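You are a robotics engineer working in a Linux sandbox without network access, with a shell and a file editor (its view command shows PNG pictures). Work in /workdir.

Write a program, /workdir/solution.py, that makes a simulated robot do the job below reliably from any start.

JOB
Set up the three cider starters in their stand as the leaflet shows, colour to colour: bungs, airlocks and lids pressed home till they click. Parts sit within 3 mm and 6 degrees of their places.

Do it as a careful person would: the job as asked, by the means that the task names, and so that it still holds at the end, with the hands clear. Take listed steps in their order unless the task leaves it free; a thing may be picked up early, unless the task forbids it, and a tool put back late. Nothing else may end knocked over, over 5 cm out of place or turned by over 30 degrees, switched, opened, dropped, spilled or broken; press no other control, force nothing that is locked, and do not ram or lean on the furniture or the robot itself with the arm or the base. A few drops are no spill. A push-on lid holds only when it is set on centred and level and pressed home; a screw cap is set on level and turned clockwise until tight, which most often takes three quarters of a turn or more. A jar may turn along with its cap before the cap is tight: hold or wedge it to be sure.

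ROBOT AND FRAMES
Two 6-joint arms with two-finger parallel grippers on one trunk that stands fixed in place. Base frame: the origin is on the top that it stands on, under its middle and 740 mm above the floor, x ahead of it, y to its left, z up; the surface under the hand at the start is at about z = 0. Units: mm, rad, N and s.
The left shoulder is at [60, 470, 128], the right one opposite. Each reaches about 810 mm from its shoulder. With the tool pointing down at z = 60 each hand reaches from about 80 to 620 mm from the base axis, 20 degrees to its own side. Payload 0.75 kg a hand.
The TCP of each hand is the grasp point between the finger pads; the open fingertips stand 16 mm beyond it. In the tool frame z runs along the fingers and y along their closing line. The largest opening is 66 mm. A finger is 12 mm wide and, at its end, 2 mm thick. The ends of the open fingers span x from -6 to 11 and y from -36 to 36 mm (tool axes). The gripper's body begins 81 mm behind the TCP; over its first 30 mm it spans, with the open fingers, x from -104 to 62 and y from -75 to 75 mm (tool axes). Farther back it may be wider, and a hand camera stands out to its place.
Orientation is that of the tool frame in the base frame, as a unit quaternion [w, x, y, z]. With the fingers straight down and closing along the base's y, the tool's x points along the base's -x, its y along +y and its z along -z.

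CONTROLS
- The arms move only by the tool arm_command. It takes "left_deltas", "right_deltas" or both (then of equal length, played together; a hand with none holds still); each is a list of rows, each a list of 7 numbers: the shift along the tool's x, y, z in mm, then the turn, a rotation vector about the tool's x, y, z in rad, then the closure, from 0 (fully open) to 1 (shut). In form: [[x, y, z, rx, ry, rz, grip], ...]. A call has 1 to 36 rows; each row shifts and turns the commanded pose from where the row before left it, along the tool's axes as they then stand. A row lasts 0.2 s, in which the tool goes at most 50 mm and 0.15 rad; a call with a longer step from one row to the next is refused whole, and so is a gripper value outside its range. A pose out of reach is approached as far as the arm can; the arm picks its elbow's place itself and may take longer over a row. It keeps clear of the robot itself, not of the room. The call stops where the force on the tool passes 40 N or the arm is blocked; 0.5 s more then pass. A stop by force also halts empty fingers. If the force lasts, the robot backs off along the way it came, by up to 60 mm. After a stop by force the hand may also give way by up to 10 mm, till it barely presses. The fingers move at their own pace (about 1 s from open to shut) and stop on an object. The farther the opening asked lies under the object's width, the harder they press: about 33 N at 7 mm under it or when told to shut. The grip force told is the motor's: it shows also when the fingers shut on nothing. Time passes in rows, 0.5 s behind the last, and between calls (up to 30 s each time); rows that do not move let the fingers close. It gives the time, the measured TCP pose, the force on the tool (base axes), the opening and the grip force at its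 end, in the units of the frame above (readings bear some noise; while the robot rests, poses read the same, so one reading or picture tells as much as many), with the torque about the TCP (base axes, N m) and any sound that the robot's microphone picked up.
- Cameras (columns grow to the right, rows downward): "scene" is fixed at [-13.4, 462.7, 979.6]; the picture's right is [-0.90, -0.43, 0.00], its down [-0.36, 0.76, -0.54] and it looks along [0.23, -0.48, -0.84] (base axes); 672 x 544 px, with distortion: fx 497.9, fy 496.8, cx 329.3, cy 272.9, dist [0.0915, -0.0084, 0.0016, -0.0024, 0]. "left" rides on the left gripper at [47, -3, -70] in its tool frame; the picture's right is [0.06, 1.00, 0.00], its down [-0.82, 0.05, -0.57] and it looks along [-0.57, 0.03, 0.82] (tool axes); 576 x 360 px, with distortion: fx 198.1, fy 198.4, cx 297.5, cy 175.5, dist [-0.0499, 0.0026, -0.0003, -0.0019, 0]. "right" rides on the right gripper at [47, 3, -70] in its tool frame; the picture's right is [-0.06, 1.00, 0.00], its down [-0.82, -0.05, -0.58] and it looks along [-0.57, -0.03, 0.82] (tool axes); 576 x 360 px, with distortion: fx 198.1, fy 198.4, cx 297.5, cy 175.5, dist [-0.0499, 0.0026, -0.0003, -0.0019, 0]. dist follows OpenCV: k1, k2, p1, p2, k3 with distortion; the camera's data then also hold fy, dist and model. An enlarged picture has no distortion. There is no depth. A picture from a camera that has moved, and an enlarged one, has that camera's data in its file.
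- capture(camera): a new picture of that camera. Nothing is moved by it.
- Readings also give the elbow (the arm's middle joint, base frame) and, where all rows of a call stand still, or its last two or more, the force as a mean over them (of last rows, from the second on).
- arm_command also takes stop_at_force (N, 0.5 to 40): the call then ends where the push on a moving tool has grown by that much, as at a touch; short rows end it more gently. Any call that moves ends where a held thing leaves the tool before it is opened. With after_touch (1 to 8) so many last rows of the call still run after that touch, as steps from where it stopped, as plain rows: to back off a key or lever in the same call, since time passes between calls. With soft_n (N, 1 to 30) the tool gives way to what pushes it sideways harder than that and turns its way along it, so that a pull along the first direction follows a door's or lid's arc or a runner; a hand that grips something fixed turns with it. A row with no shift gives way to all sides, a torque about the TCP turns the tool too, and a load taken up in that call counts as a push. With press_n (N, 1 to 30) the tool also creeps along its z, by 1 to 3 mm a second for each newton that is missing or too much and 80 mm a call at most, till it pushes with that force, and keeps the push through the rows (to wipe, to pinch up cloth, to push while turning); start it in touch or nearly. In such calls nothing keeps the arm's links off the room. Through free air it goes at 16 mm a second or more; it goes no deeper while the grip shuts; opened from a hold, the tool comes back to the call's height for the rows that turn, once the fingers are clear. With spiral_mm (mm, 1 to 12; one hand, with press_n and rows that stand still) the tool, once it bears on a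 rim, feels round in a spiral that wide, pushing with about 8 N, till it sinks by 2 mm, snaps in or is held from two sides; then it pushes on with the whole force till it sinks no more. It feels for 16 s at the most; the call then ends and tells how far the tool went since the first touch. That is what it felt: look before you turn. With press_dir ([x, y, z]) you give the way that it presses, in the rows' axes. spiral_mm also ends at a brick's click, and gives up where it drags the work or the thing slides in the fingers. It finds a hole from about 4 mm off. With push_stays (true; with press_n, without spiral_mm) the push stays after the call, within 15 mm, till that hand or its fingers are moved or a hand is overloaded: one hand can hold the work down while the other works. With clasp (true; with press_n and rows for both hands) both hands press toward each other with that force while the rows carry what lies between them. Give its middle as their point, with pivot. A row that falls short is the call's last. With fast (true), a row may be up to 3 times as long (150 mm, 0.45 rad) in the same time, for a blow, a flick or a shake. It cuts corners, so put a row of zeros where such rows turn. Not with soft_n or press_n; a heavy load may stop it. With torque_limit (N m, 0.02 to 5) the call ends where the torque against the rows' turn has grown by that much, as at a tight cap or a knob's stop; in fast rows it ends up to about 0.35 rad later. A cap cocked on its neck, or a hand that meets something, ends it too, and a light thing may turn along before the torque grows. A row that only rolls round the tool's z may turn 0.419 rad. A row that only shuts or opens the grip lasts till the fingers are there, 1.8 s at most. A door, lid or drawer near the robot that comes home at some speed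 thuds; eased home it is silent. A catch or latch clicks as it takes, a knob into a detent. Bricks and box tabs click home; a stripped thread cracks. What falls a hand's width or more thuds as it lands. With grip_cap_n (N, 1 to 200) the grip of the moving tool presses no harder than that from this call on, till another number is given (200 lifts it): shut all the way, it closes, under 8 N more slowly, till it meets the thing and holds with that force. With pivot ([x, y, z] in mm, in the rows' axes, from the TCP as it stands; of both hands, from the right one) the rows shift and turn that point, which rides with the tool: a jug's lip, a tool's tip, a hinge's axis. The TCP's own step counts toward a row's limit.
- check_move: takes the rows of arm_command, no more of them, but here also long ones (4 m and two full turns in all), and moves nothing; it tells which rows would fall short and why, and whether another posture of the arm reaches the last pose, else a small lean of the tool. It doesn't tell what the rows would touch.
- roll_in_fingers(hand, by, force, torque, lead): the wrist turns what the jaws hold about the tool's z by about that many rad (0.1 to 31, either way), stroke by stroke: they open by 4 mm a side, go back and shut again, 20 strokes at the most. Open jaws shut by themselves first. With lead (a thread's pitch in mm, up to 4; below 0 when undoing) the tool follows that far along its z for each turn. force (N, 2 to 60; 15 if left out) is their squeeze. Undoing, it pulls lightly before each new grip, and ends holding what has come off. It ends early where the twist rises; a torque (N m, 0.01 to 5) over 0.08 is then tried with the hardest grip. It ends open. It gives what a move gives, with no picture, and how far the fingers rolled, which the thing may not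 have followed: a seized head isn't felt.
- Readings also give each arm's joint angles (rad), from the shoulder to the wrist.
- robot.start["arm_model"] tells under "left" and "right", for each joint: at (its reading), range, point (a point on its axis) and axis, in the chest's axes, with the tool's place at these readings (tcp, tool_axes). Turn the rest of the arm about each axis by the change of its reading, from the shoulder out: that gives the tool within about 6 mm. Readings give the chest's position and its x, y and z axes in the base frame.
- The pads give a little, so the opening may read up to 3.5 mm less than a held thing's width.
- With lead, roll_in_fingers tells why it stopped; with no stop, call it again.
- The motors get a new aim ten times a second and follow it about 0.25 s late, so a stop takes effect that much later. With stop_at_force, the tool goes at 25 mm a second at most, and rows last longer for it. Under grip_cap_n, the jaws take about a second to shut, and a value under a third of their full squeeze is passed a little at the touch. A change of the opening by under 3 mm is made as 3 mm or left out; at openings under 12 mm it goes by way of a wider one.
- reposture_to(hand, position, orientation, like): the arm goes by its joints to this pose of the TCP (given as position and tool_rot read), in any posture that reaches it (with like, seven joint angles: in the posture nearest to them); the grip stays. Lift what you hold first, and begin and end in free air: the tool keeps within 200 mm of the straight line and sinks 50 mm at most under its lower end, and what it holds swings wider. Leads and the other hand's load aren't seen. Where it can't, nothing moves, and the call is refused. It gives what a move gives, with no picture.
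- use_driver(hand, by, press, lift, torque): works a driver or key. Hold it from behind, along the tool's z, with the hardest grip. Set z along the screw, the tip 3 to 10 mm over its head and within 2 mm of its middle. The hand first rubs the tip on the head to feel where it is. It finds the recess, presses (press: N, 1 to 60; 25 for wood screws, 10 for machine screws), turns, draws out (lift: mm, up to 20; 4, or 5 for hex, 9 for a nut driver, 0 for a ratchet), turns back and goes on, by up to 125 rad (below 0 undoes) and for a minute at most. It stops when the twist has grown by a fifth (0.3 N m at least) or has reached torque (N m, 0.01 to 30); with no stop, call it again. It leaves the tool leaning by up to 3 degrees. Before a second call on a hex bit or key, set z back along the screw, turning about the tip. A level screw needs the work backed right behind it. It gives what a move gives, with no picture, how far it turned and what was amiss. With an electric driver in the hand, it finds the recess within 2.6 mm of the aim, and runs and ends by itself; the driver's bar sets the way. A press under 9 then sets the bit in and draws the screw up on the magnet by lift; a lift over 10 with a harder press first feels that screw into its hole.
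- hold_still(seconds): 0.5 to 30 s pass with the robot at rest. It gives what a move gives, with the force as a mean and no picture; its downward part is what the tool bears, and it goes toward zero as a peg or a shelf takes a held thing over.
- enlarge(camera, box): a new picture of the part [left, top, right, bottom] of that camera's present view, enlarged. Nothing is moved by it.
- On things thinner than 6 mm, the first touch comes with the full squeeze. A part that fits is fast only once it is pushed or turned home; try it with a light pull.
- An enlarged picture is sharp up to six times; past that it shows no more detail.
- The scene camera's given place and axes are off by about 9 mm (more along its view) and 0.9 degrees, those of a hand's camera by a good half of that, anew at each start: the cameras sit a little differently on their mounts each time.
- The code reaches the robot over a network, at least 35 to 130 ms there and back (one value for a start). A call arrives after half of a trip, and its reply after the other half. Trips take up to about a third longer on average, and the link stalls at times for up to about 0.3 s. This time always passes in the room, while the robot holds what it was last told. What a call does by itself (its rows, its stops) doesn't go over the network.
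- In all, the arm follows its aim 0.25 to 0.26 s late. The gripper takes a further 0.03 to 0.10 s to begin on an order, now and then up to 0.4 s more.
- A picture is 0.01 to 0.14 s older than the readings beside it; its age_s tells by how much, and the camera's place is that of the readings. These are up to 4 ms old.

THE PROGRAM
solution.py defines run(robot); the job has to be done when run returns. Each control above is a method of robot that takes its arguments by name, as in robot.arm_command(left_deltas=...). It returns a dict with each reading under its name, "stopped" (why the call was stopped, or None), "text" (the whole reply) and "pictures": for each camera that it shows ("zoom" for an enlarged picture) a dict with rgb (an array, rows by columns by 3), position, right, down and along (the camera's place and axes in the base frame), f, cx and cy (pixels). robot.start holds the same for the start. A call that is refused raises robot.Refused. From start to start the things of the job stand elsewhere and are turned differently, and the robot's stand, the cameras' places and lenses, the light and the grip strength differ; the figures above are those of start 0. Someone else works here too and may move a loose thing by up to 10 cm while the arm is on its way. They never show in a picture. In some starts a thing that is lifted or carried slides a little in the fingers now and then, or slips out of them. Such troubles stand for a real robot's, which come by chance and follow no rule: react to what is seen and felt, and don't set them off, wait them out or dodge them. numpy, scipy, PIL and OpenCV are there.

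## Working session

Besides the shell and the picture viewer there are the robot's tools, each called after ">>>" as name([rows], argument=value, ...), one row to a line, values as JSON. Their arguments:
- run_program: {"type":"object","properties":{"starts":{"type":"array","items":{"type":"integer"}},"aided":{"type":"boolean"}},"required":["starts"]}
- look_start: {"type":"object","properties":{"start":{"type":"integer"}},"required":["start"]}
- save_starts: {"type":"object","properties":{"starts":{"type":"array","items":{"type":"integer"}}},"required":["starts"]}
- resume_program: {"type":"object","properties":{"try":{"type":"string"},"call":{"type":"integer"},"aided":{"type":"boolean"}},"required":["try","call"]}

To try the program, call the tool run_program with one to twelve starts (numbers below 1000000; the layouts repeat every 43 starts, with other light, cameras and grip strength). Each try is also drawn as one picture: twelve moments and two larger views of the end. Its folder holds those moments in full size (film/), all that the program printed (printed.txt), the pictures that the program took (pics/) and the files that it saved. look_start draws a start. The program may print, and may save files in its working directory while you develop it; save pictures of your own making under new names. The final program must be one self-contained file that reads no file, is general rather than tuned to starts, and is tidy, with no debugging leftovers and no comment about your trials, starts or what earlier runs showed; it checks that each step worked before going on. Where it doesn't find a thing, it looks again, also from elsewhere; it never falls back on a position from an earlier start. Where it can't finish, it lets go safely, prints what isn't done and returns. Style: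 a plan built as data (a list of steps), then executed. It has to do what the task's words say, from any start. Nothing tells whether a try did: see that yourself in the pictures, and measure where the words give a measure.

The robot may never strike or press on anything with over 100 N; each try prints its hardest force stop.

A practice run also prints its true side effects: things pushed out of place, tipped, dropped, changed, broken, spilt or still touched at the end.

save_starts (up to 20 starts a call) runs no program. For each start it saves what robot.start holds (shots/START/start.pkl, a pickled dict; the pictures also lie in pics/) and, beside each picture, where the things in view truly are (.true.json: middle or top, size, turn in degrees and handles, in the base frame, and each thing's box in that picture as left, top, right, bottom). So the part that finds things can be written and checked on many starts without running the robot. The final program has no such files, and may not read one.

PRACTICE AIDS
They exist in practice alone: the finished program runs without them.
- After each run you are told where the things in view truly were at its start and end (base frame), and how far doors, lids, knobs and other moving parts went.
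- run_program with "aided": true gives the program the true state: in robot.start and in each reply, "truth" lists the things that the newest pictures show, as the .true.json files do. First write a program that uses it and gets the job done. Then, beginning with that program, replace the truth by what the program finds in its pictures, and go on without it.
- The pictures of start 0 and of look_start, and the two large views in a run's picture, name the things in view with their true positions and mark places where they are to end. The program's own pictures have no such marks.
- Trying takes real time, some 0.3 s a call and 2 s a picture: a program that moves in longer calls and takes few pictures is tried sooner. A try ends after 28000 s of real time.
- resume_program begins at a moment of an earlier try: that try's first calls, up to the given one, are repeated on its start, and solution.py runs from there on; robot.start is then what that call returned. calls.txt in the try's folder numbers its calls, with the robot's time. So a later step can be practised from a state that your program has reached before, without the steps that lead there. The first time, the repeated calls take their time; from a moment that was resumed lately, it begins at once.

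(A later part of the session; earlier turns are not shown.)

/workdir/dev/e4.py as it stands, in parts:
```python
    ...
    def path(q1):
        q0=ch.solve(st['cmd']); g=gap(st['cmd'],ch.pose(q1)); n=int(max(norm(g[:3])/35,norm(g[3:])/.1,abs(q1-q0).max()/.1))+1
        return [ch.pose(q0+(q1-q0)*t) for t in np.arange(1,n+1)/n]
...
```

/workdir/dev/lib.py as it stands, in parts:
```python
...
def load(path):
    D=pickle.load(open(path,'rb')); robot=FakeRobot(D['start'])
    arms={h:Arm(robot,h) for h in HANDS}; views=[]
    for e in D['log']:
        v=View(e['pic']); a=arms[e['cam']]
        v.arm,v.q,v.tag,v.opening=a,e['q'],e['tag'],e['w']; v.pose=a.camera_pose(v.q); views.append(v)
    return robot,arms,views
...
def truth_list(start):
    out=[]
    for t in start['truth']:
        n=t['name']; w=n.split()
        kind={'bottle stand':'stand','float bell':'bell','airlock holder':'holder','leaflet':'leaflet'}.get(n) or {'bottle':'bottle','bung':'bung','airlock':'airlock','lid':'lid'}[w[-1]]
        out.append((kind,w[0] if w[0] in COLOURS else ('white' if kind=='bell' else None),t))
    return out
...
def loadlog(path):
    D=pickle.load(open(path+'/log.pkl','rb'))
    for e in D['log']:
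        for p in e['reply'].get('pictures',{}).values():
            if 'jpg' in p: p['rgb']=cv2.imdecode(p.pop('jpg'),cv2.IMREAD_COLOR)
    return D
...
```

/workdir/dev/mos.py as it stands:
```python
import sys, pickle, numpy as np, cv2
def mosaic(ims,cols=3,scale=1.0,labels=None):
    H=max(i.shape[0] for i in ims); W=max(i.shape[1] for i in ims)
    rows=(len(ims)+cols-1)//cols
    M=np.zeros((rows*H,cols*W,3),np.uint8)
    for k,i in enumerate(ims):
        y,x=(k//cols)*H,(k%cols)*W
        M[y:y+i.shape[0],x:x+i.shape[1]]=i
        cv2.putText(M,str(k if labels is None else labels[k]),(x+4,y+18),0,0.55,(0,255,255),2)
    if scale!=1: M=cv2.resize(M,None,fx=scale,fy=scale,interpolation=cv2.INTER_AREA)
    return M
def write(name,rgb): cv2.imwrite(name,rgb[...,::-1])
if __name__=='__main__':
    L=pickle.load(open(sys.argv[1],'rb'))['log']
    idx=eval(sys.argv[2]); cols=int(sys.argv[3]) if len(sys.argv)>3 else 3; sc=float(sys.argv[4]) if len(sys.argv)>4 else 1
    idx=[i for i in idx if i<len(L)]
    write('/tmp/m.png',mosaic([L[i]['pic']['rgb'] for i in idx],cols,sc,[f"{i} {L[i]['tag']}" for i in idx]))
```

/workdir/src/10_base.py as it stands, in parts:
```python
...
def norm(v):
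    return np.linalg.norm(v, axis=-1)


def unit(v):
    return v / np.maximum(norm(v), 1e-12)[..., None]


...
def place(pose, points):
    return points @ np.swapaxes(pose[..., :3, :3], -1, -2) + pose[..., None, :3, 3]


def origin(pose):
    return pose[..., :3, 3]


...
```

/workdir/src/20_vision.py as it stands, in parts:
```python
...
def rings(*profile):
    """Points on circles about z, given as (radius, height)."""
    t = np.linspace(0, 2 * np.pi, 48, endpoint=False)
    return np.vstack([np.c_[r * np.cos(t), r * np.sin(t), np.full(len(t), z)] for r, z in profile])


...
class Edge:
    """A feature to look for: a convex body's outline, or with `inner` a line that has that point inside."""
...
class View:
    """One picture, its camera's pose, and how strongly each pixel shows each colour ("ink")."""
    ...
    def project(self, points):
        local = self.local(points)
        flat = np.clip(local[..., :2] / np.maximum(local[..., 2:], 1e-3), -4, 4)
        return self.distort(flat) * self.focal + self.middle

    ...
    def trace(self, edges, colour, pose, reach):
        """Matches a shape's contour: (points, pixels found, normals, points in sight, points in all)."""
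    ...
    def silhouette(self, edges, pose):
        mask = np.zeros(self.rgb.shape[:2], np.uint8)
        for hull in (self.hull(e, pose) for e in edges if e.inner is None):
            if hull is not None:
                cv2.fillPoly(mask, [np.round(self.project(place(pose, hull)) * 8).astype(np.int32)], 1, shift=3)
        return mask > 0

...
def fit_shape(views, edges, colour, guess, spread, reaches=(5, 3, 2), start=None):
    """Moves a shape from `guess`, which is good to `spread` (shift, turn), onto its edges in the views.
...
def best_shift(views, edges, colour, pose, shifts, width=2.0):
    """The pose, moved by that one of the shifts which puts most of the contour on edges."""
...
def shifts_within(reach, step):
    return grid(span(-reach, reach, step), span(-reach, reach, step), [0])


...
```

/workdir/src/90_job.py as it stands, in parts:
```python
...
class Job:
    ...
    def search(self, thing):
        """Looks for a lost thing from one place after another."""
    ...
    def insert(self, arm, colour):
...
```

View /tmp/m025.png

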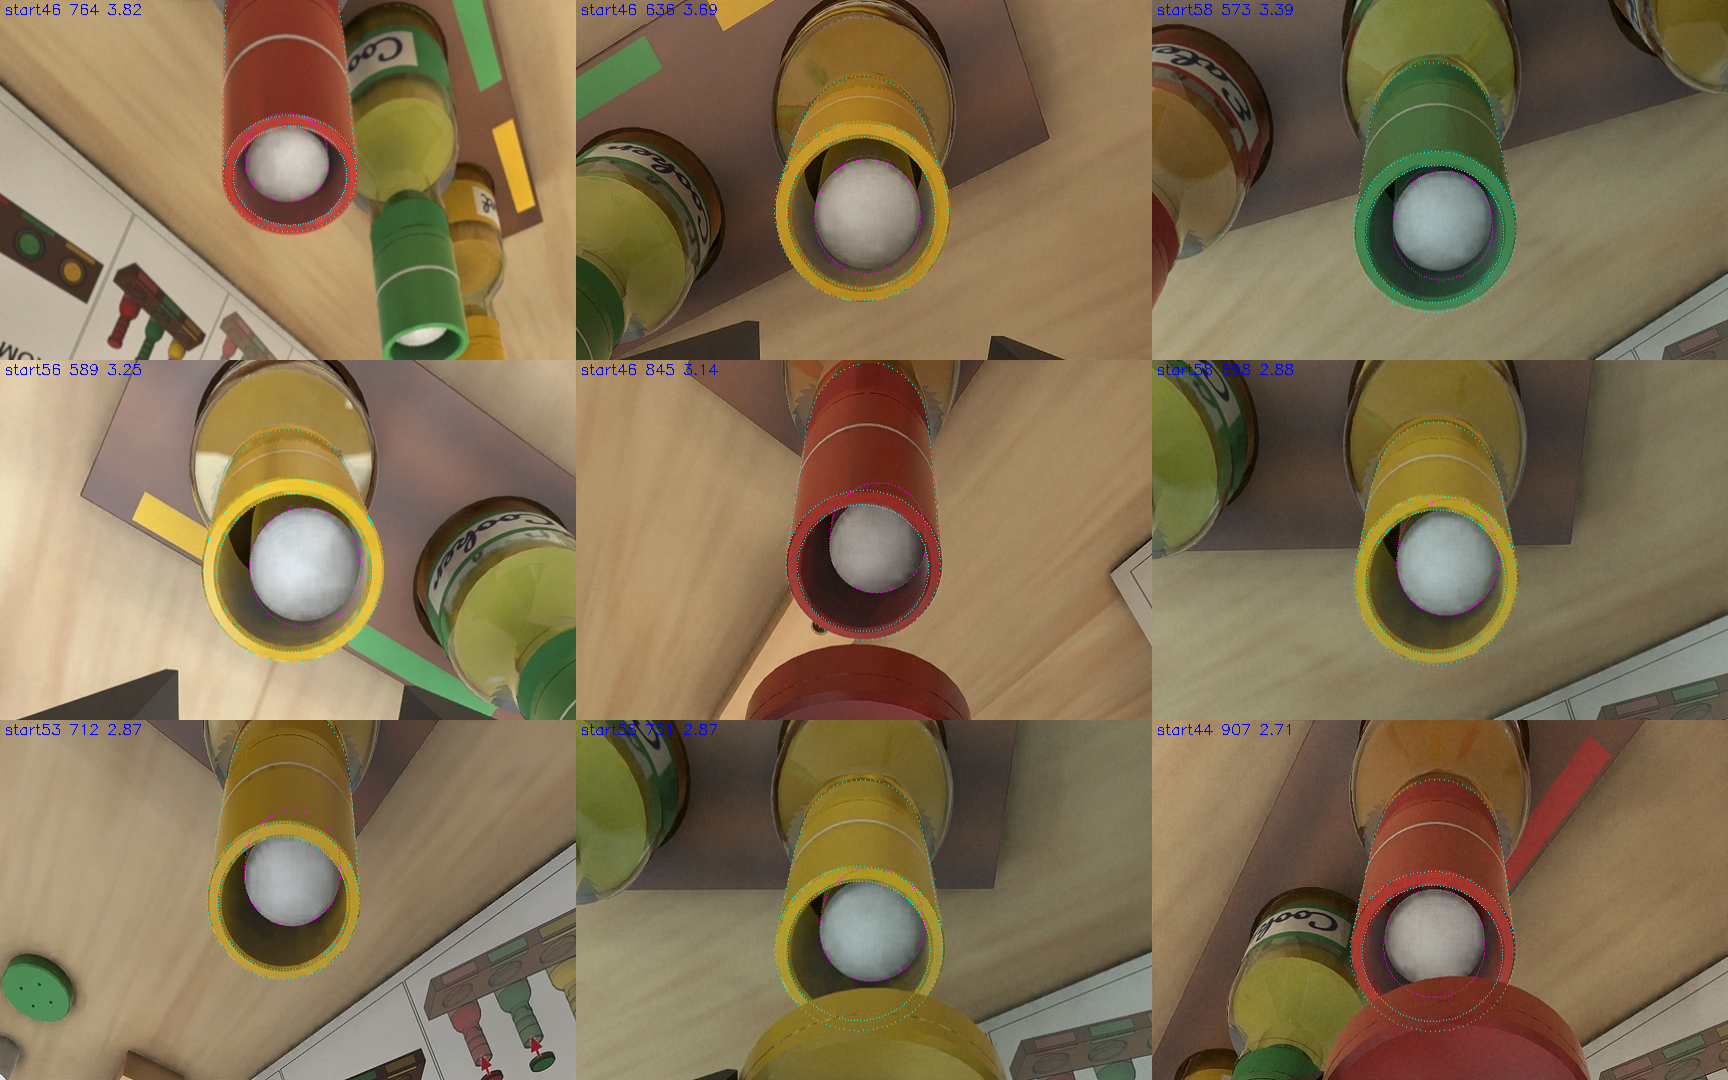

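```bash
cd /workdir && cat > dev/bellcache.py <<'EOF'
import sys; sys.path.insert(0,'/workdir/dev')
from lib import *
out=[]
for run in sorted(glob.glob('/workdir/runs/'+sys.argv[1])):
    try: D=loadlog(run)
    except Exception as e: continue
    L=D['log']
    for i,e in enumerate(L):
        if e['name']!='enlarge' or e['tag']!='top bell' or not e.get('fits'): continue
        f=max(e['fits'],key=lambda f:f['support']); pic=list(e['reply']['pictures'].values())[0]
        T=[t for k,c,t in truth_list(e['reply'])] if e['reply'].get('truth') else []
        al=[np.array(t['centre']) for t in T if t['name']==f['colour']+' airlock']
        be=[np.array(t['centre']) for t in T if t['name']=='float bell' and al and norm(np.array(t['centre'])-al[0])<12]
        tr=(be[0]-al[0])[:2] if be else np.full(2,np.nan)
        out.append(dict(run=run[-11:],i=i,pic=pic,f=f,true=tr))
pickle.dump(out,open('/workdir/cache/bells_%s.pkl'%sys.argv[1][:3],'wb'))
EOF
export OMP_NUM_THREADS=1 OPENBLAS_NUM_THREADS=1; (python3 dev/bellcache.py '025_*' &  python3 dev/bellcache.py '026_*'; wait); python3 dev/bellcache.py '021_*'; ls -la cache/bells*
cat > dev/belloff.py <<'EOF'
import sys; sys.path.insert(0,'/workdir/dev')
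from lib import *
C=[c for p in sorted(glob.glob('/workdir/cache/bells_*.pkl')) for c in pickle.load(open(p,'rb'))]
for c in C:
    f=c['f']; v=c['v']=View(c['pic'],f['light']); v.pose=f['pose']
    v.ink['blocked']=255*np.unpackbits(f['blocked'])[:v.rgb.shape[0]*v.rgb.shape[1]].reshape(v.rgb.shape[:2])
    v.ink['blocked']|=255*np.uint8(~v.silhouette([Edge(rings((13.7,190)))],f['fit']))
def offset(v,foot,r,z):
    E=[Edge(rings((r,z)),'white')]
    st=best_shift([v],E,'white',foot,shifts_within(3.5,0.5),2)
    return E,fit_shape([v],E,'white',foot,[3,3,0.01,1e-4,1e-4,1e-4],(5,3,2),st)
if __name__=='__main__':
  for r,z in [(10.3,182),(10.6,182),(10.9,182),(10.6,181.5),(10.9,181),(10.6,181),(10.6,182.5)]:
    R=[]
    for c in C:
        E,g=offset(c['v'],c['f']['fit'],r,z); d=(origin(g.pose)-origin(c['f']['fit']))[:2]
        to=unit((origin(c['v'].pose)-origin(c['f']['fit']))[:2])
        if g.in_sight>.45 and not np.isnan(c['true'][0]): R.append([g.support,(d-c['true'])@to,(d-c['true'])@[to[1],-to[0]],norm(d)])
    R=np.array(R); print(r,z,len(R),'sup',R[:,0].mean().round(3),'bias',R[:,1:3].mean(0).round(2),'sd',R[:,1:3].std(0).round(2),'top',np.sort(R[:,3])[::-1][:12].round(1))
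EOF
python3 dev/belloff.py
```

```text
-rw-r--r-- 1 agent agent 27156030 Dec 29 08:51 cache/bells_021.pkl
-rw-r--r-- 1 agent agent 36863954 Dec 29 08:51 cache/bells_025.pkl
-rw-r--r-- 1 agent agent 42034519 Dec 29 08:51 cache/bells_026.pkl
10.3 182 137 sup 0.749 bias [0.28 0.1 ] sd [0.67 0.53] top [3.  3.  2.9 2.8 2.7 2.7 2.7 2.6 2.6 2.6 2.6 2.6]
10.6 182 137 sup 0.963 bias [0.36 0.07] sd [0.54 0.46] top [3.4 3.3 3.2 3.1 3.1 3.  3.  3.  2.9 2.9 2.9 2.9]
10.9 182 136 sup 0.904 bias [0.48 0.08] sd [0.54 0.47] top [3.7 3.7 3.6 3.5 3.4 3.4 3.4 3.3 3.2 3.2 3.2 3.2]
10.6 181.5 137 sup 0.954 bias [0.1  0.08] sd [0.57 0.47] top [3.3 3.1 3.1 3.1 3.  3.  2.9 2.8 2.8 2.8 2.7 2.7]
10.9 181 136 sup 0.952 bias [-0.06  0.08] sd [0.54 0.46] top [3.7 3.5 3.3 3.3 3.3 3.2 3.1 3.  3.  2.9 2.9 2.9]
10.6 181 137 sup 0.941 bias [-0.17  0.08] sd [0.61 0.47] top [3.7 3.4 3.  2.9 2.9 2.8 2.8 2.7 2.7 2.6 2.6 2.6]
10.6 182.5 137 sup 0.972 bias [0.63 0.08] sd [0.54 0.46] top [3.6 3.5 3.5 3.4 3.3 3.2 3.2 3.2 3.1 3.1 3.  3. ]
```

```bash
cd /workdir && grep -n -A14 "PUT bell" runs/025_start46/trace.txt | cut -c1-170 | head -90
```

```text
8:  86 t 144 PUT bell red False left lean -12 -12
9-  88 t 156   at left [161. 138.  94.] q [-1.28  0.19  1.81  0.01  1.36  0.03] miss [ 0.6  1.5 -0.8]
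10-  90 t 156   see_held bell sup 0.79/0.96 w 21.0 dG [-6.1  1.  -0.5] [ -4. -22.  -1.] est-true [ 2.1 -6.6 -0.9] tilt 23/0 true [159. 144.  71.]
11-  90 t 156 RECOVER the bell slid in the fingers
12:  92 t 158 PUT bell red False left lean -12 -34
13-  94 t 170   at left [429. 535.  92.] q [0.04 0.47 1.47 0.26 1.74 0.57] miss [ 2.4 -1.7 -3. ]
14-  96 t 170   see_held bell sup 0.58/1.00 w 21.0 dG [ 6.1 -1.   0.4] [ 4. 22.  1.] est-true [ 0.4  0.4 -0.1] tilt 22/22 true [414. 542.  72.]
15-  96 t 170 RECOVER the bell slid in the fingers
16:  98 t 172 PUT bell red False left lean -12 -12
17- 100 t 180   at left [423. 542.  96.] q [ 0.21  0.25  1.7  -0.01  1.41 -0.05] miss [-0.6  0.8  1. ]
18- 102 t 180   see_held bell sup 1.00/1.00 w 21.0 dG [ 0.1  0.  -0.1] [-0. -0. -0.] est-true [-0.1  0.9 -0. ] tilt 1/1 true [416. 542.  73.]
19- 105 t 184     descend 6 miss [ 0.6  0.2 -0.5] [-0.2  0.   0.2]
20- 106 t 185     sink 6.0 push 1 off [ 0.6 -0.   0.2] [-0.  -0.1  0.1] Fz 6.8 
21- 107 t 186     sink 4.2 push 1 off [ 0.7 -0.1 -0.4] [-0.  -0.1 -0. ] Fz 13.8 
22- 111 t 191 PICK yellow bottle yellow True
23- 114 t 200   at left [513. 351. 174.] q [-0.26  0.24  1.45  0.01  1.26  0.  ] miss [-3.4 -0.1 -2. ]
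24- 116 t 200   see_part yellow bottle sup 0.74/0.74 moved [0.6 0.2 0.2] est-true [0.4 1.2 0.1] tilt 1/0 true [512. 353.  61.]
25- 120 t 204     descend 28 miss [ 0.   0.  -0.1] [-0.3 -0.5 -0. ]
26- 122 t 204   see_part yellow bottle sup 0.77/0.77 moved [ 0.2  0.  -0. ] est-true [0.6 1.2 0.1] tilt 1/0 true [512. 353.  61.]
27- 126 t 209     descend 0 miss [-0.6 -0.4 -1.1] [-0.1 -0.3  0.2]
28- 131 t 213   see_held yellow bottle sup 0.71/0.71 w 33.6 dG [-0.4  0.1 -0.2] [-0.  0.  0.] est-true [1.3 0.6 0.7] tilt 1/1 true [511. 353. 111.]
29- 131 t 213 PUT yellow bottle yellow True left lean 12 12
30- 133 t 217   at left [389. 220. 183.] q [-0.64  0.04  1.69 -0.03  1.2   0.16] miss [-1.6 -0.4  2.9]
--
274: 613 t 758 PUT bell yellow True left lean 0 0
275- 615 t 764   at left [395. 217. 267.] q [-0.65  0.23  1.14  0.01  1.79 -0.12] miss [ 3.9 -2.5 -3.8]
276- 617 t 764   see_held bell sup 0.89/0.89 w 20.9 dG [-0.2  0.   0.3] [ 0.  0. -0.] est-true [ 0.4 -0.1  1.2] tilt 1/1 true [390. 221. 245.]
277- 619 t 764   see_starter yellow airlock sup 0.87/0.87 moved [-0.9  1.   0.1] est-true [-0.7  1.5  1.6] tilt 0/0 true [386. 223. 157.]
278- 626 t 771     descend 45 miss [ 0.2 -0.4  0.1] [ 0.3 -0.   0. ]
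279- 627 t 772     sink 6.0 push 0 off [-0.4  0.1 40.6] [-0. -0.  0.] Fz 4.9 
280- 628 t 773     sink 6.0 push 0 off [ 0.4  0.3 35.6] [-0.1 -0.1  0. ] Fz 4.8 
281- 629 t 774     sink 6.0 push 0 off [ 0.7  0.3 31.3] [-0.1 -0.1  0. ] Fz 4.5 
282- 630 t 774     sink 2.3 push 0 off [ 0.6  0.4 31.2] [-0.1 -0.1 -0.1] Fz 4.5 
283- 631 t 774   see_held bell sup 0.99/0.99 w 20.9 dG [0.  0.  0.1] [-0.  1. -0.] est-true [-0.1 -0.1  0.7] tilt 1/0 true [386. 225. 197.]
284- 636 t 779     white 1.0
285- 636 t 779   see_starter bell sup 0.83/0.83 moved [ 0.9  0.4 -0.9] est-true [-1.7  1.8  0.7] tilt 0/0 true [388. 223. 165.]
286- 636 t 779 PICK bell green True
287- 640 t 791   at right [610. -61.  89.] q [ 0.64  0.86  0.81 -0.01  0.82  0.08] miss [-3.7  4.5 -7.7]
288- 642 t 791   see_part bell sup 0.99/0.99 moved [ 0.8  0.2 -0.1] est-true [ 1.6 -0.3 -0.1] tilt 0/0 true [615. -60.  17.]
--
293: 659 t 807 PUT bell green True right lean 38 37
294- 662 t 821   at right [179. -58.  95.] q [ 1.45  0.65  1.18 -0.35  1.83  2.49] miss [ 0.8 -0.1 -2. ]
295- 664 t 821   see_held bell sup 1.00/1.00 w 21.0 dG [-0.2 -0.   0.4] [ 0.  1. -0.] est-true [ 0.7 -0.8  0.9] tilt 1/1 true [179. -58.  69.]
296- 667 t 825     descend 6 miss [ 0.1  0.1 -1. ] [-0.1 -0.2  0. ]
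297- 668 t 826     sink 6.0 push 1 off [ 0.8 -0.1  1.1] [ 0.3  0.  -0.2] Fz 11.3 
298- 669 t 827     sink 5.1 push 1 off [ 0.8 -0.2  1. ] [ 0.1  0.  -0.2] Fz 13.2 
299- 673 t 831 PICK bell green True
300- 677 t 843   at left [183. -61.  92.] q [-1.34  0.57  1.21  0.01  1.18 -0.04] miss [ 2.7 -1.2 -3.5]
301- 679 t 843   see_part bell sup 0.98/0.98 moved [-0.3  0.1 -0.7] est-true [-0.  -0.5 -0.7] tilt 0/0 true [179. -58.  17.]
302- 680 t 844     descend 28 miss [-0.4  0.3  0.6] [-0.1  0.2 -0.1]
303- 682 t 845   see_part bell sup 0.97/0.97 moved [-0.  -0.4  0. ] est-true [-0.  -1.  -0.7] tilt 0/0 true [179. -58.  17.]
304- 684 t 847     descend 0 miss [-0.5  0.5  0.4] [0.3 0.1 0.1]
305- 689 t 852   see_held bell sup 0.93/0.93 w 20.5 dG [ 0.7  0.1 -1.4] [-0. -1.  0.] est-true [-0.6 -0.6  0.6] tilt 1/0 true [180. -56.  72.]
306: 689 t 852 PUT bell green True left lean 12 11
307- 691 t 858   at left [388. 125. 274.] q [-0.81  0.3   1.04  0.    1.61 -0.02] miss [-0.2 -1.   2. ]
308- 693 t 858   see_held bell sup 1.00/1.00 w 20.5 dG [-0.5  0.1  0.8] [ 0.  1. -0.] est-true [ 0.3 -0.1  0.5] tilt 1/1 true [386. 127. 252.]
309- 695 t 858   see_starter green airlock sup 0.85/0.85 moved [-0.5  0.6 -0.8] est-true [0.5 1.  1.7] tilt 0/0 true [385. 128. 157.]
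310- 702 t 865     descend 45 miss [ 0.4 -0.4  1.9] [0.2 0.  0. ]
311- 703 t 866     sink 6.0 push 0 off [-0.3  0.8 42.3] [-0.  0. -0.] Fz 4.9 
312- 704 t 866     sink 6.0 push 0 off [ 0.6  1.1 35.6] [-0.2  0.1  0.1] Fz 4.3 
313- 705 t 867     sink 6.0 push 0 off [-1.   0.2 29.7] [0.  0.1 0.1] Fz 5.1 
314- 706 t 868     sink 1.0 push 0 off [-1.5  0.1 28.4] [0.  0.2 0.1] Fz 4.6 
315- 707 t 868   see_held bell sup 0.72/0.92 w 20.5 dG [ 1.5 -0.2 -6. ] [ -1. -19.   0.] est-true [-2.2  2.   6.6] tilt 19/1 true [384. 129. 194.]
316- 711 t 877     descend 84 miss [-0.3 -0.1  1.3] [-0.5 -0.2  0.2]
317- 713 t 878   see_held bell sup 1.00/1.00 w 20.5 dG [-0.8  0.2  4.8] [ 1. 17. -0.] est-true [-0.8  0.2  1. ] tilt 17/18 true [386. 128. 246.]
318- 715 t 878   see_starter green airlock sup 0.84/0.84 moved [ 0.3 -0.2 -1.3] est-true [0.8 0.9 0.4] tilt 0/0 true [385. 128. 157.]
319- 718 t 884     descend 45 miss [ 0.3  0.3 -1. ] [-0.5  0.2  0.3]
320- 719 t 885     sink 6.0 push 0 off [ 0.6 -0.1 39.4] [-0.3 -0.2  0.2] Fz 5.4 
--
335: 746 t 914 PUT bell red True right lean 38 37
336- 748 t 919   at right [386.  29. 272.] q [ 0.97  0.43  0.95  0.08  1.11 -0.09] miss [ 0.2  1.5 -0.6]
337- 750 t 919   see_held bell sup 0.97/0.97 w 21.0 dG [ 0.   0.  -0.1] [ 0. -0. -0.] est-true [ 0.4 -0.9  1.8] tilt 0/1 true [386.  36. 248.]
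338- 752 t 922     descend 49 miss [0.  0.3 0.9] [ 0.3  0.  -0.1]
339- 755 t 922   see_starter red airlock sup 0.88/0.88 moved [ 0.3  0.8 -0.5] est-true [0.5 0.3 0.8] tilt 0/0 true [386.  34. 157.]
340- 756 t 924     descend 45 miss [ 0.   0.2 -0.9] [-0.1 -0.3  0.1]
341- 757 t 925     sink 6.0 push 0 off [ 0.5 -2.  35.8] [-0.3  0.2  0.1] Fz 5.0 
342- 758 t 926     sink 6.0 push 0 off [-0.9 -3.5 27.4] [-0.2  0.3 -0.1] Fz 4.5 
343- 759 t 926   see_held bell sup 0.48/0.93 w 21.0 dG [0. 0. 0.] [0. 0. 0.] est-true [ 0.4 -0.3  1.1] tilt 0/0 true [385.  31. 192.]
344- 764 t 930     white 1.0
345- 764 t 930   see_starter bell sup 0.84/0.84 moved [-0.9 -0.5 -1.5] est-true [-2.4 -2.2 -0.7] tilt 0/0 true [388.  36. 165.]
346- 764 t 930 PICK yellow lid yellow True
347- 768 t 942   at left [216.  63.  70.] q [-1.2   0.36  1.63  0.01  1.17  0.06] miss [ 4.8 -1.8 -2.5]
348- 770 t 942   see_part yellow lid sup 1.00/1.00 moved [-0.4 -0.4 -0. ] est-true [-0.3 -0.5 -0.5] tilt 0/0 true [209.  69.   6.]
349- 774 t 947     descend 28 miss [ 0.  -0.  -0.2] [ 0.3  0.  -0.2]
```

```bash
cd /workdir && cat dev/resume.py dev/rec.py; cat build.sh; sed -n 1,200p src/70_world.py
```

```text
import pickle, time, traceback
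np.set_printoptions(suppress=True, linewidth=200, precision=2)
class Rec:
    """dev wrapper: records every call"""
    def __init__(s, robot): s.robot=robot; s.start=robot.start; s.Refused=robot.Refused; s.log=[]; s.tag=''; s.truth={}; s.t=0
    def __getattr__(s, name):
        def f(**k):
            r=getattr(s.robot,name)(**k)
            s.t=r.get('t',s.t)
            s.log.append(dict(name=name,args=k,reply=r,tag=s.tag))
            return r
        return f
    def save(s, **more):
        pickle.dump(dict(start=s.start,log=s.log,**more),open('log.pkl','wb'))
def truth_list(start):
    out=[]
    for t in start.get('truth') or []:
        n=t['name']; w=n.split()
        kind={'bottle stand':'stand','float bell':'bell','airlock holder':'holder','leaflet':'leaflet'}.get(n) or {'bottle':'bottle','bung':'bung','airlock':'airlock','lid':'lid'}.get(w[-1])
        out.append((kind,w[0] if w[0] in COLOURS else ('white' if kind=='bell' else None),t))
    return out
def check_world(w,start):
    T=truth_list(start); A=[];B=[];N=[]
    for t in w.parts+[w.stand]:
        cand=[np.array(x['centre'][:2]) for k,c,x in T if k==t.kind and c==t.colour]
        if t.lost: print('   MISSING',t)
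        elif cand: A.append(origin(t.pose)[:2]); B.append(min(cand,key=lambda p:norm(p-A[-1]))); N.append(str(t))
    if not A: return frame()
    A=np.array(A);B=np.array(B); ok=norm(A-B)<40
    for _ in range(2):
        a,b=A[ok]-A[ok].mean(0),B[ok]-B[ok].mean(0); th=np.arctan2((a[:,0]*b[:,1]-a[:,1]*b[:,0]).sum(),(a*b).sum())
        R=rot(th*Z)[:2,:2]; t=B[ok].mean(0)-R@A[ok].mean(0); e=norm(A@R.T+t-B); ok=e<6
    print('gauge',t.round(1),np.degrees(th).round(2),'err',e.round(1),'BAD' if e.max()>5 else '',[n for n,x in zip(N,e) if x>5],'walls',w.walls,'holder',None if w.holder.pose is None else origin(w.holder.pose)[:2],'leaflet',None if w.leaflet.pose is None else origin(w.leaflet.pose)[:2])
    return frame(np.r_[t,0],rot(th*Z))
#!/bin/bash
# ./build.sh -> final; ./build.sh dev/x.py -> with dev recorder and x.py
cd /workdir; if [ $# -gt 0 ]; then cat src/*.py dev/rec.py "$@" > solution.py; else cat src/*.py > solution.py; fi
python3 -m py_compile solution.py && rm -rf __pycache__


# ------------------------------------------------------------------- world

@dataclass(eq=False)
class Thing:
    kind: str
    colour: str = None
    pose: np.ndarray = None   # where it was last seen
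    lost: bool = True
    fell: bool = False        # so it may rest in any way
    elusive: bool = False     # a search has missed it, so it may lean on something
    starter: str = None       # the colour of the starter in which it sits
    doubted: bool = False     # the last look did not find it there
    presses: int = 0
    clicked: bool = False
    home: bool = False

    def __str__(self):
        return self.kind if self.colour in (None, "white") else "%s %s" % (self.colour, self.kind)

    def found(self, pose):
        self.pose, self.lost = pose, False


def resting(kind, pose):
    """The nearest pose in which a thing of this kind rests on the table."""
    degrees, z = min(RESTS[kind], key=lambda rest: abs(rest[0] - np.degrees(tilt(pose))))
    along = axis(pose) if 0 < degrees < 180 else np.cross(pose[:3, 1], Z)
    return frame([pose[0, 3], pose[1, 3], z], rot(np.arctan2(along[1], along[0]) * Z) @ rot(np.radians(degrees) * Y))


def underside(kind, pose):
    return place(pose, surface(kind))[:, 2].min()


def propped(kind, pose, turn, eye):
    """A resting pose tipped up by a turn, and moved towards the eye until it is clear of the table."""
    pose, sight = pose @ frame(rotation=rot(turn * Y)), eye - origin(pose)
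    return nudge(pose, sight / sight[2] * max(-underside(kind, pose), 0))


def apart(a, b):
    """How far two poses are apart, seen from above."""
    return norm((origin(a) - origin(b))[:2])


def finds(views, needed, doubt=(1.5, 0.01)):
    """What the views show of the small parts: for each kind and colour a list of (score, view, fit)."""
    found = {}
    for view in views:
        for score, kind, colour, fit in small_parts(view, doubt):
            if score > needed:
                found.setdefault((kind, colour), []).append((score, view, fit))
    return found


def clusters(found, radius):
    """Groups finds (score, view, fit) by place, the best supported group first."""
    while found:
        spots = np.array([origin(fit.pose)[:2] for _, _, fit in found])
        near = norm(spots[:, None] - spots) < radius
        weights = np.array([score for score, _, _ in found]) ** 6
        members = near[np.argmax(near @ weights)]
        yield sorted((f for f, member in zip(found, members) if member), key=lambda f: -f[0])
        found = [f for f, member in zip(found, members) if not member]


class World:
    """What is known of the things and the room, and the looking that finds it out."""

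    # Hand poses, for the left arm and mirrored for the right one: bearing and distance from the
    # shoulder, height, and the hand's yaw, lean and sideways tip.
    PARK = (0.2, 250, 250, 0, 0, 0)
    SURVEY = [(0.4, 280, 230, -0.6, -0.4, -0.2), (0.3, 250, 290, -1.5, 0.4, -0.2), (0.5, 420, 280, -1.3, 0.4, 0),
              (1.6, 290, 230, -2.1, -0.2, -0.2), (1.1, 440, 280, -1.2, -0.6, -0.2), (0.8, 480, 260, 2.1, -0.5, 0.2),
              (0.8, 410, 280, 1.7, -0.5, -0.1), (0.15, 250, 270, 1.1, 0.3, 0), (0.3, 260, 260, 0.7, -0.3, 0)]
    SCATTER = (0.3, 50, 15, 0.6, 0.15, 0.1)
    WALL_HEIGHT = 290
    FINGER_BOX = (168, 90, 428, 252)
    ON_TABLE = np.r_[100, 100, 0.1, 1e-3, 1e-3, 0.5]

    def __init__(self, robot):
        self.arms = [Arm(robot, name) for name in HANDS]
        self.fixtures = self.stand, self.holder, self.leaflet = [Thing("stand"), Thing("holder"), Thing("leaflet")]
        self.parts = [Thing(kind, "white" if kind == "bell" else colour) for kind in KINDS for colour in COLOURS]
        self.body = [("mast", frame())] + [("base", frame(arm.chain.shoulder * [1, 1, 0])) for arm in self.arms]
        self.walls = np.array([660.0, 600.0, -560.0])
        self.sightings = []
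        self.feet = {}
        self.imagined = []
        self.mishaps = []
        self.random = np.random.default_rng(0)

    def other(self, arm):
        return self.arms[self.arms.index(arm) - 1]

    @staticmethod
    def station(arm, bearing, reach, height, yaw, lean, tip):
        s = -arm.side
        pose = frame(arm.chain.shoulder * [1, 1, 0] + reach * heading(s * bearing) + height * Z,
                     hand_pose(s * (bearing + yaw), lean) @ rot(s * tip * X))
        return arm.joints(pose)

    # The first look round

    def first_survey(self):
        views = []
        for arm in self.arms:
            self.visit(arm, self.PARK)
        for scatter in (0, 0.3):
            for arm in [arm for arm in self.arms if not self.calibrated(arm)]:
                views += self.look_round(arm, self.scattered(scatter))
            self.first_calibration(views)
            if all(self.calibrated(arm) for arm in self.arms):
                break
        self.find_walls(views)
        for thing in self.fixtures:
            self.find_fixture(views, thing)
        self.find_bottles(views)
        self.find_small_parts(views)

    def scattered(self, scatter):
        return self.SURVEY + scatter * self.random.normal(size=np.shape(self.SURVEY)) * self.SCATTER

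    def look_round(self, arm, spots):
        fingers = 0
        for spot in spots:
            self.visit(arm, spot)
            yield arm.look()
            if fingers < 2:
                fingers += self.see_fingers(arm)
        self.visit(arm, self.PARK)

    def calibrated(self, arm):
        agreeing = [s.in_hand for s in self.sightings if s.arm is arm and s.error < 4]
        return any(agreeing) and len(agreeing) >= 12

    def visit(self, arm, spot):
        with suppress(Trouble):
            arm.follow([self.station(arm, *spot)])
        arm.wait()

    def see_fingers(self, arm):
        """Finds the open fingers in the hand's own picture, which tells where its camera sits."""
        view = arm.look(self.FINGER_BOX)
        view.pose = arm.camera_in_hand()
        edges = finger_edges(arm.opening)
        shifts = grid(span(-18, 18, 1.5), span(-18, 18, 1.5), span(-16, 16, 8))
        guess = best_shift([view], edges, None, frame(), shifts, 4)
        fit = fit_shape([view], edges, None, guess, [5, 5, 8, 0.02, 0.02, 0.03], (12, 8, 5, 3, 2))
        if fit.support > 0.85:
            self.sightings.append(Sighting(view, Landmark(frame(), np.r_[[0.1] * 3, [1e-3] * 3], False), fit, True))
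        return fit.support > 0.85

    def first_calibration(self, views):
        """Calibrates the arms on the small parts: first roughly on the coloured ones, then on all."""
        fingers = [s for s in self.sightings if s.in_hand]
        rough, fine = ((8, 0.05), 90, (60, 40, 25, 15, 10, 7, 5, 4, 3)), ((2, 0.015), 15, (6, 4, 3, 3))
        for doubt, radius, limits in (rough, fine):
            self.sightings = list(fingers)
            for (kind, _), found in finds(views, 0.7, doubt).items():
                count = 1 if kind != "bell" else 3 if radius < 50 else 0
                for group in list(clusters(found, radius))[:count]:
                    landmark = Landmark(resting(kind, group[0][2].pose), self.ON_TABLE)
                    self.sightings += [Sighting(view, landmark, fit) for _, view, fit in group]
            calibrate(self.arms, self.sightings, limits)
            for view in views:
                view.pose = view.arm.camera_pose(view.q)

    def find_walls(self, views):
        table = cv2.blur(top_view(views, ["table"], 0)["table"], (5, 5))
        xs, ys = TABLE
        ahead = np.percentile(table[:, abs(ys) < 560], 75, axis=1) < 0.6
        beside = np.percentile(table[(xs > 200) & (xs < 620)], 60, axis=0) < 0.6
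        self.walls = np.array([min(xs[ahead & (xs > 600)], default=xs[-1]),
                               min(ys[beside & (ys > 540)], default=ys[-1]),
                               max(ys[beside & (ys < -540)], default=ys[0])])

    def find_fixture(self, views, thing):
        """Looks for the stand, the holder or the leaflet anywhere in the views."""
        pose = match(views, *PATTERNS[thing.kind])
        if pose is not None:
            thing.found(resting(thing.kind, pose))
            if thing is self.stand:
                spread = [5, 5, 0.1, 1e-3, 1e-3, 0.05]
                self.move_stand(fit_shape(facing(views, thing.pose), OUTLINES["stand"], None, thing.pose, spread).pose)

    def missing(self, kind, colour):
        return next((t for t in self.parts if t.lost and (t.kind, t.colour) == (kind, colour)), None)

    def find_bottles(self, views):
        for _, colour, pose in bottles(views):
            thing = self.missing("bottle", colour)
            if thing and not self.taken("bottle", pose, 20):
                thing.found(pose)

    def find_small_parts(self, views):
        groups = [(sum(f[0] ** 6 for f in group), key, group)
                  for key, found in finds(views, 0.55).items() for group in clusters(found, 15)]cat: dev/resume.py: No such file or directory
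```

```bash
cd /workdir && cat > /tmp/b2.py <<'EOF'
import sys; sys.path.insert(0,'/workdir/dev')
from belloff import *
import re
B={}
for c in C:
    E,g=offset(c['v'],c['f']['fit'],10.75,181.3); d=(origin(g.pose)-origin(c['f']['fit']))[:2]
    steep=unit(origin(c['v'].pose)-origin(c['f']['fit'])-182*Z)[2]
    B.setdefault((c['run'],c['f']['colour']),[]).append((c['i']+1,d,g.in_sight,g.support,c['true'],steep))
out=[]
for (run,col),L in B.items():
    good=[l for l in L if l[2]>.4 and l[3]>.8]
    if not good: print('none',run,col,[(l[0],round(l[2],2),round(l[3],2),round(l[5],2)) for l in L]); continue
    T=open('/workdir/runs/%s/trace.txt'%run).read().split('\n'); miss=None;lean=None
    for t in T:
        if t.strip() and int(t.split()[0])<L[0][0]:
            m=re.search(r'sink.*off \[([^\]]*)\]',t)
            if m: miss=np.array(m.group(1).split(),float)
            m=re.search(r'PUT bell.* lean (\S+)',t)
            if m: lean=m.group(1)
    d=np.mean([l[1] for l in good],0); out.append((norm(d),run,col,d,[round(norm(l[1]),1) for l in good],good[0][4],miss,lean))
out.sort(key=lambda o:-o[0])
for o in out[:22]: print('%.2f'%o[0],*o[1:3],o[3].round(1),*o[4:])
print(len(out),np.histogram([o[0] for o in out],np.arange(0,4,.3))[0])
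D=np.array([o[3] for o in out]); M=np.array([o[6][:2] for o in out])
print('rms d',np.sqrt((D**2).sum(1).mean()),'rms miss',np.sqrt((M**2).sum(1).mean()),'slope',(D*M).sum()/(M*M).sum(),'h',np.percentile([o[6][2] for o in out],[0,10,50,90,100]))
for l in sorted(set(o[7] for o in out)): x=[o[0] for o in out if o[7]==l]; print(l,len(x),np.mean(x).round(2))
EOF
OMP_NUM_THREADS=1 python3 /tmp/b2.py
```

```text
3.31 026_start51 red [-0.8  3.2] [np.float64(3.3)] [-2.  3.] [-0.9  0.7 28. ] 38
3.31 025_start46 red [2.3 2.4] [np.float64(3.6), np.float64(3.1)] [2. 2.] [-0.9 -3.5 27.4] 38
3.24 021_start17 yellow [-2.6  1.9] [np.float64(3.2)] [-3.  2.] [-0.8 -0.3 29.4] 12
3.19 021_start19 green [0.6 3.1] [np.float64(3.2), np.float64(3.2)] [1. 3.] [-0.2  0.7 29.3] 12
3.09 026_start52 red [-1.6  2.6] [np.float64(3.1)] [-1.  2.] [ 0.9  0.1 28.5] 12
2.87 021_start14 green [-2.5  1.4] [np.float64(2.9), np.float64(2.9)] [-3.  1.] [-0.5  0.5 30.1] 25
2.85 025_start53 yellow [0.3 2.8] [np.float64(2.8)] [0. 2.] [ 0.5  1.7 30.2] 25
2.79 025_start58 yellow [0.1 2.8] [np.float64(2.8), np.float64(2.8)] [0. 2.] [ 0.7  0.  33.4] 12
2.78 026_start59 yellow [-2.   1.9] [np.float64(2.8)] [-2.  1.] [ 0.5 -0.7 30.9] 12
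2.77 021_start19 red [ 0.2 -2.8] [np.float64(2.8)] [-1. -3.] [-0.3 -0.3 29.5] 38
2.76 021_start18 green [-0.3  2.7] [np.float64(2.8)] [0. 3.] [-0.1  0.5 29.9] 12
2.72 026_start61 green [2.7 0.1] [np.float64(2.7)] [ 3. -1.] [ 1.7 -1.7 30.3] 12
2.66 025_start43 red [-1.6 -2.1] [np.float64(2.7)] [-2. -2.] [-0.3 -0.2 29.6] 12
2.56 021_start18 yellow [-1.2  2.3] [np.float64(2.6)] [-1.  2.] [-0.5  0.2 29.4] 0
2.56 025_start56 yellow [2.5 0.3] [np.float64(2.6)] [3. 0.] [-0.9 -0.8 28.1] 0
2.55 026_start51 yellow [-2.5  0.4] [np.float64(2.6)] [-2.  0.] [-0.2  0.6 31.1] 12
2.52 025_start46 yellow [2.5 0. ] [np.float64(2.5)] [2. 0.] [ 0.6  0.4 31.2] 0
2.32 /021_start2 red [ 1.8 -1.5] [np.float64(2.3)] [ 2. -2.] [ 0.8 -1.2 28.6] 12
2.28 025_start50 yellow [-0.8  2.2] [np.float64(2.3), np.float64(2.3)] [0. 2.] [-0.2  0.7 28.8] 12
2.27 025_start44 yellow [2.3 0.1] [np.float64(2.3)] [2. 0.] [ 0.7  0.3 32.3] 38
2.14 /021_start6 green [0.4 2.1] [np.float64(2.1), np.float64(2.1)] [0. 2.] [ 0.   1.8 32.9] 25
2.10 026_start49 red [1.  1.8] [np.float64(2.3), np.float64(2.1), np.float64(1.9)] [1. 2.] [ 0.4  1.4 28.3] 25
89 [ 2  8 15 16  7 12  8  4  5  7  3  2  0]
rms d 1.7182294332722177 rms miss 1.0729566417410257 slope 0.5871847049918096 h [23.9  27.76 29.1  31.1  33.4 ]
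-25 1 0.62
0 13 1.37
12 33 1.7
25 19 1.37
38 21 1.48
50 2 1.31
```

```bash
cd /workdir && cat > /tmp/b3.py <<'EOF'
import sys; sys.path.insert(0,'/workdir/dev')
from lib import *
D=loadlog('/workdir/runs/025_start43'); L=D['log']; ims=[]
for i in (601,619,637,675,712):
    e=L[i-1]; pic=list(e['reply']['pictures'].values())[0]
    if not e.get('fits'): 
        ims.append(cv2.resize(np.array(pic['rgb']),(1152,720))[:,276:876]); continue
    f=max(e['fits'],key=lambda f:f['support']); v=View(pic,f['light']); v.pose=f['pose']
    im=cv2.resize(np.array(pic['rgb']),None,fx=2,fy=2,interpolation=cv2.INTER_CUBIC)
    im=np.uint8(255*(im/255.)**0.6)
    for r,z,c in ((3.2,180,(255,255,255)),(14.3,190,(0,0,255)),(14.3,148,(255,0,255)),(4.5,148,(0,255,255))):
        for p in v.project(place(f['fit'],rings((r,z))))[::2]: cv2.circle(im,tuple(np.round((p+.5)*2-.5).astype(int)),1,c,-1)
    ims.append(cv2.resize(im,(1152,720))[:,276:876])
ims.append(ims[0]*0)
cv2.imwrite('/tmp/m.png',np.vstack([np.hstack(ims[:3]),np.hstack(ims[3:])])[...,::-1])
EOF
python3 /tmp/b3.py
```

```text
(no output)
```

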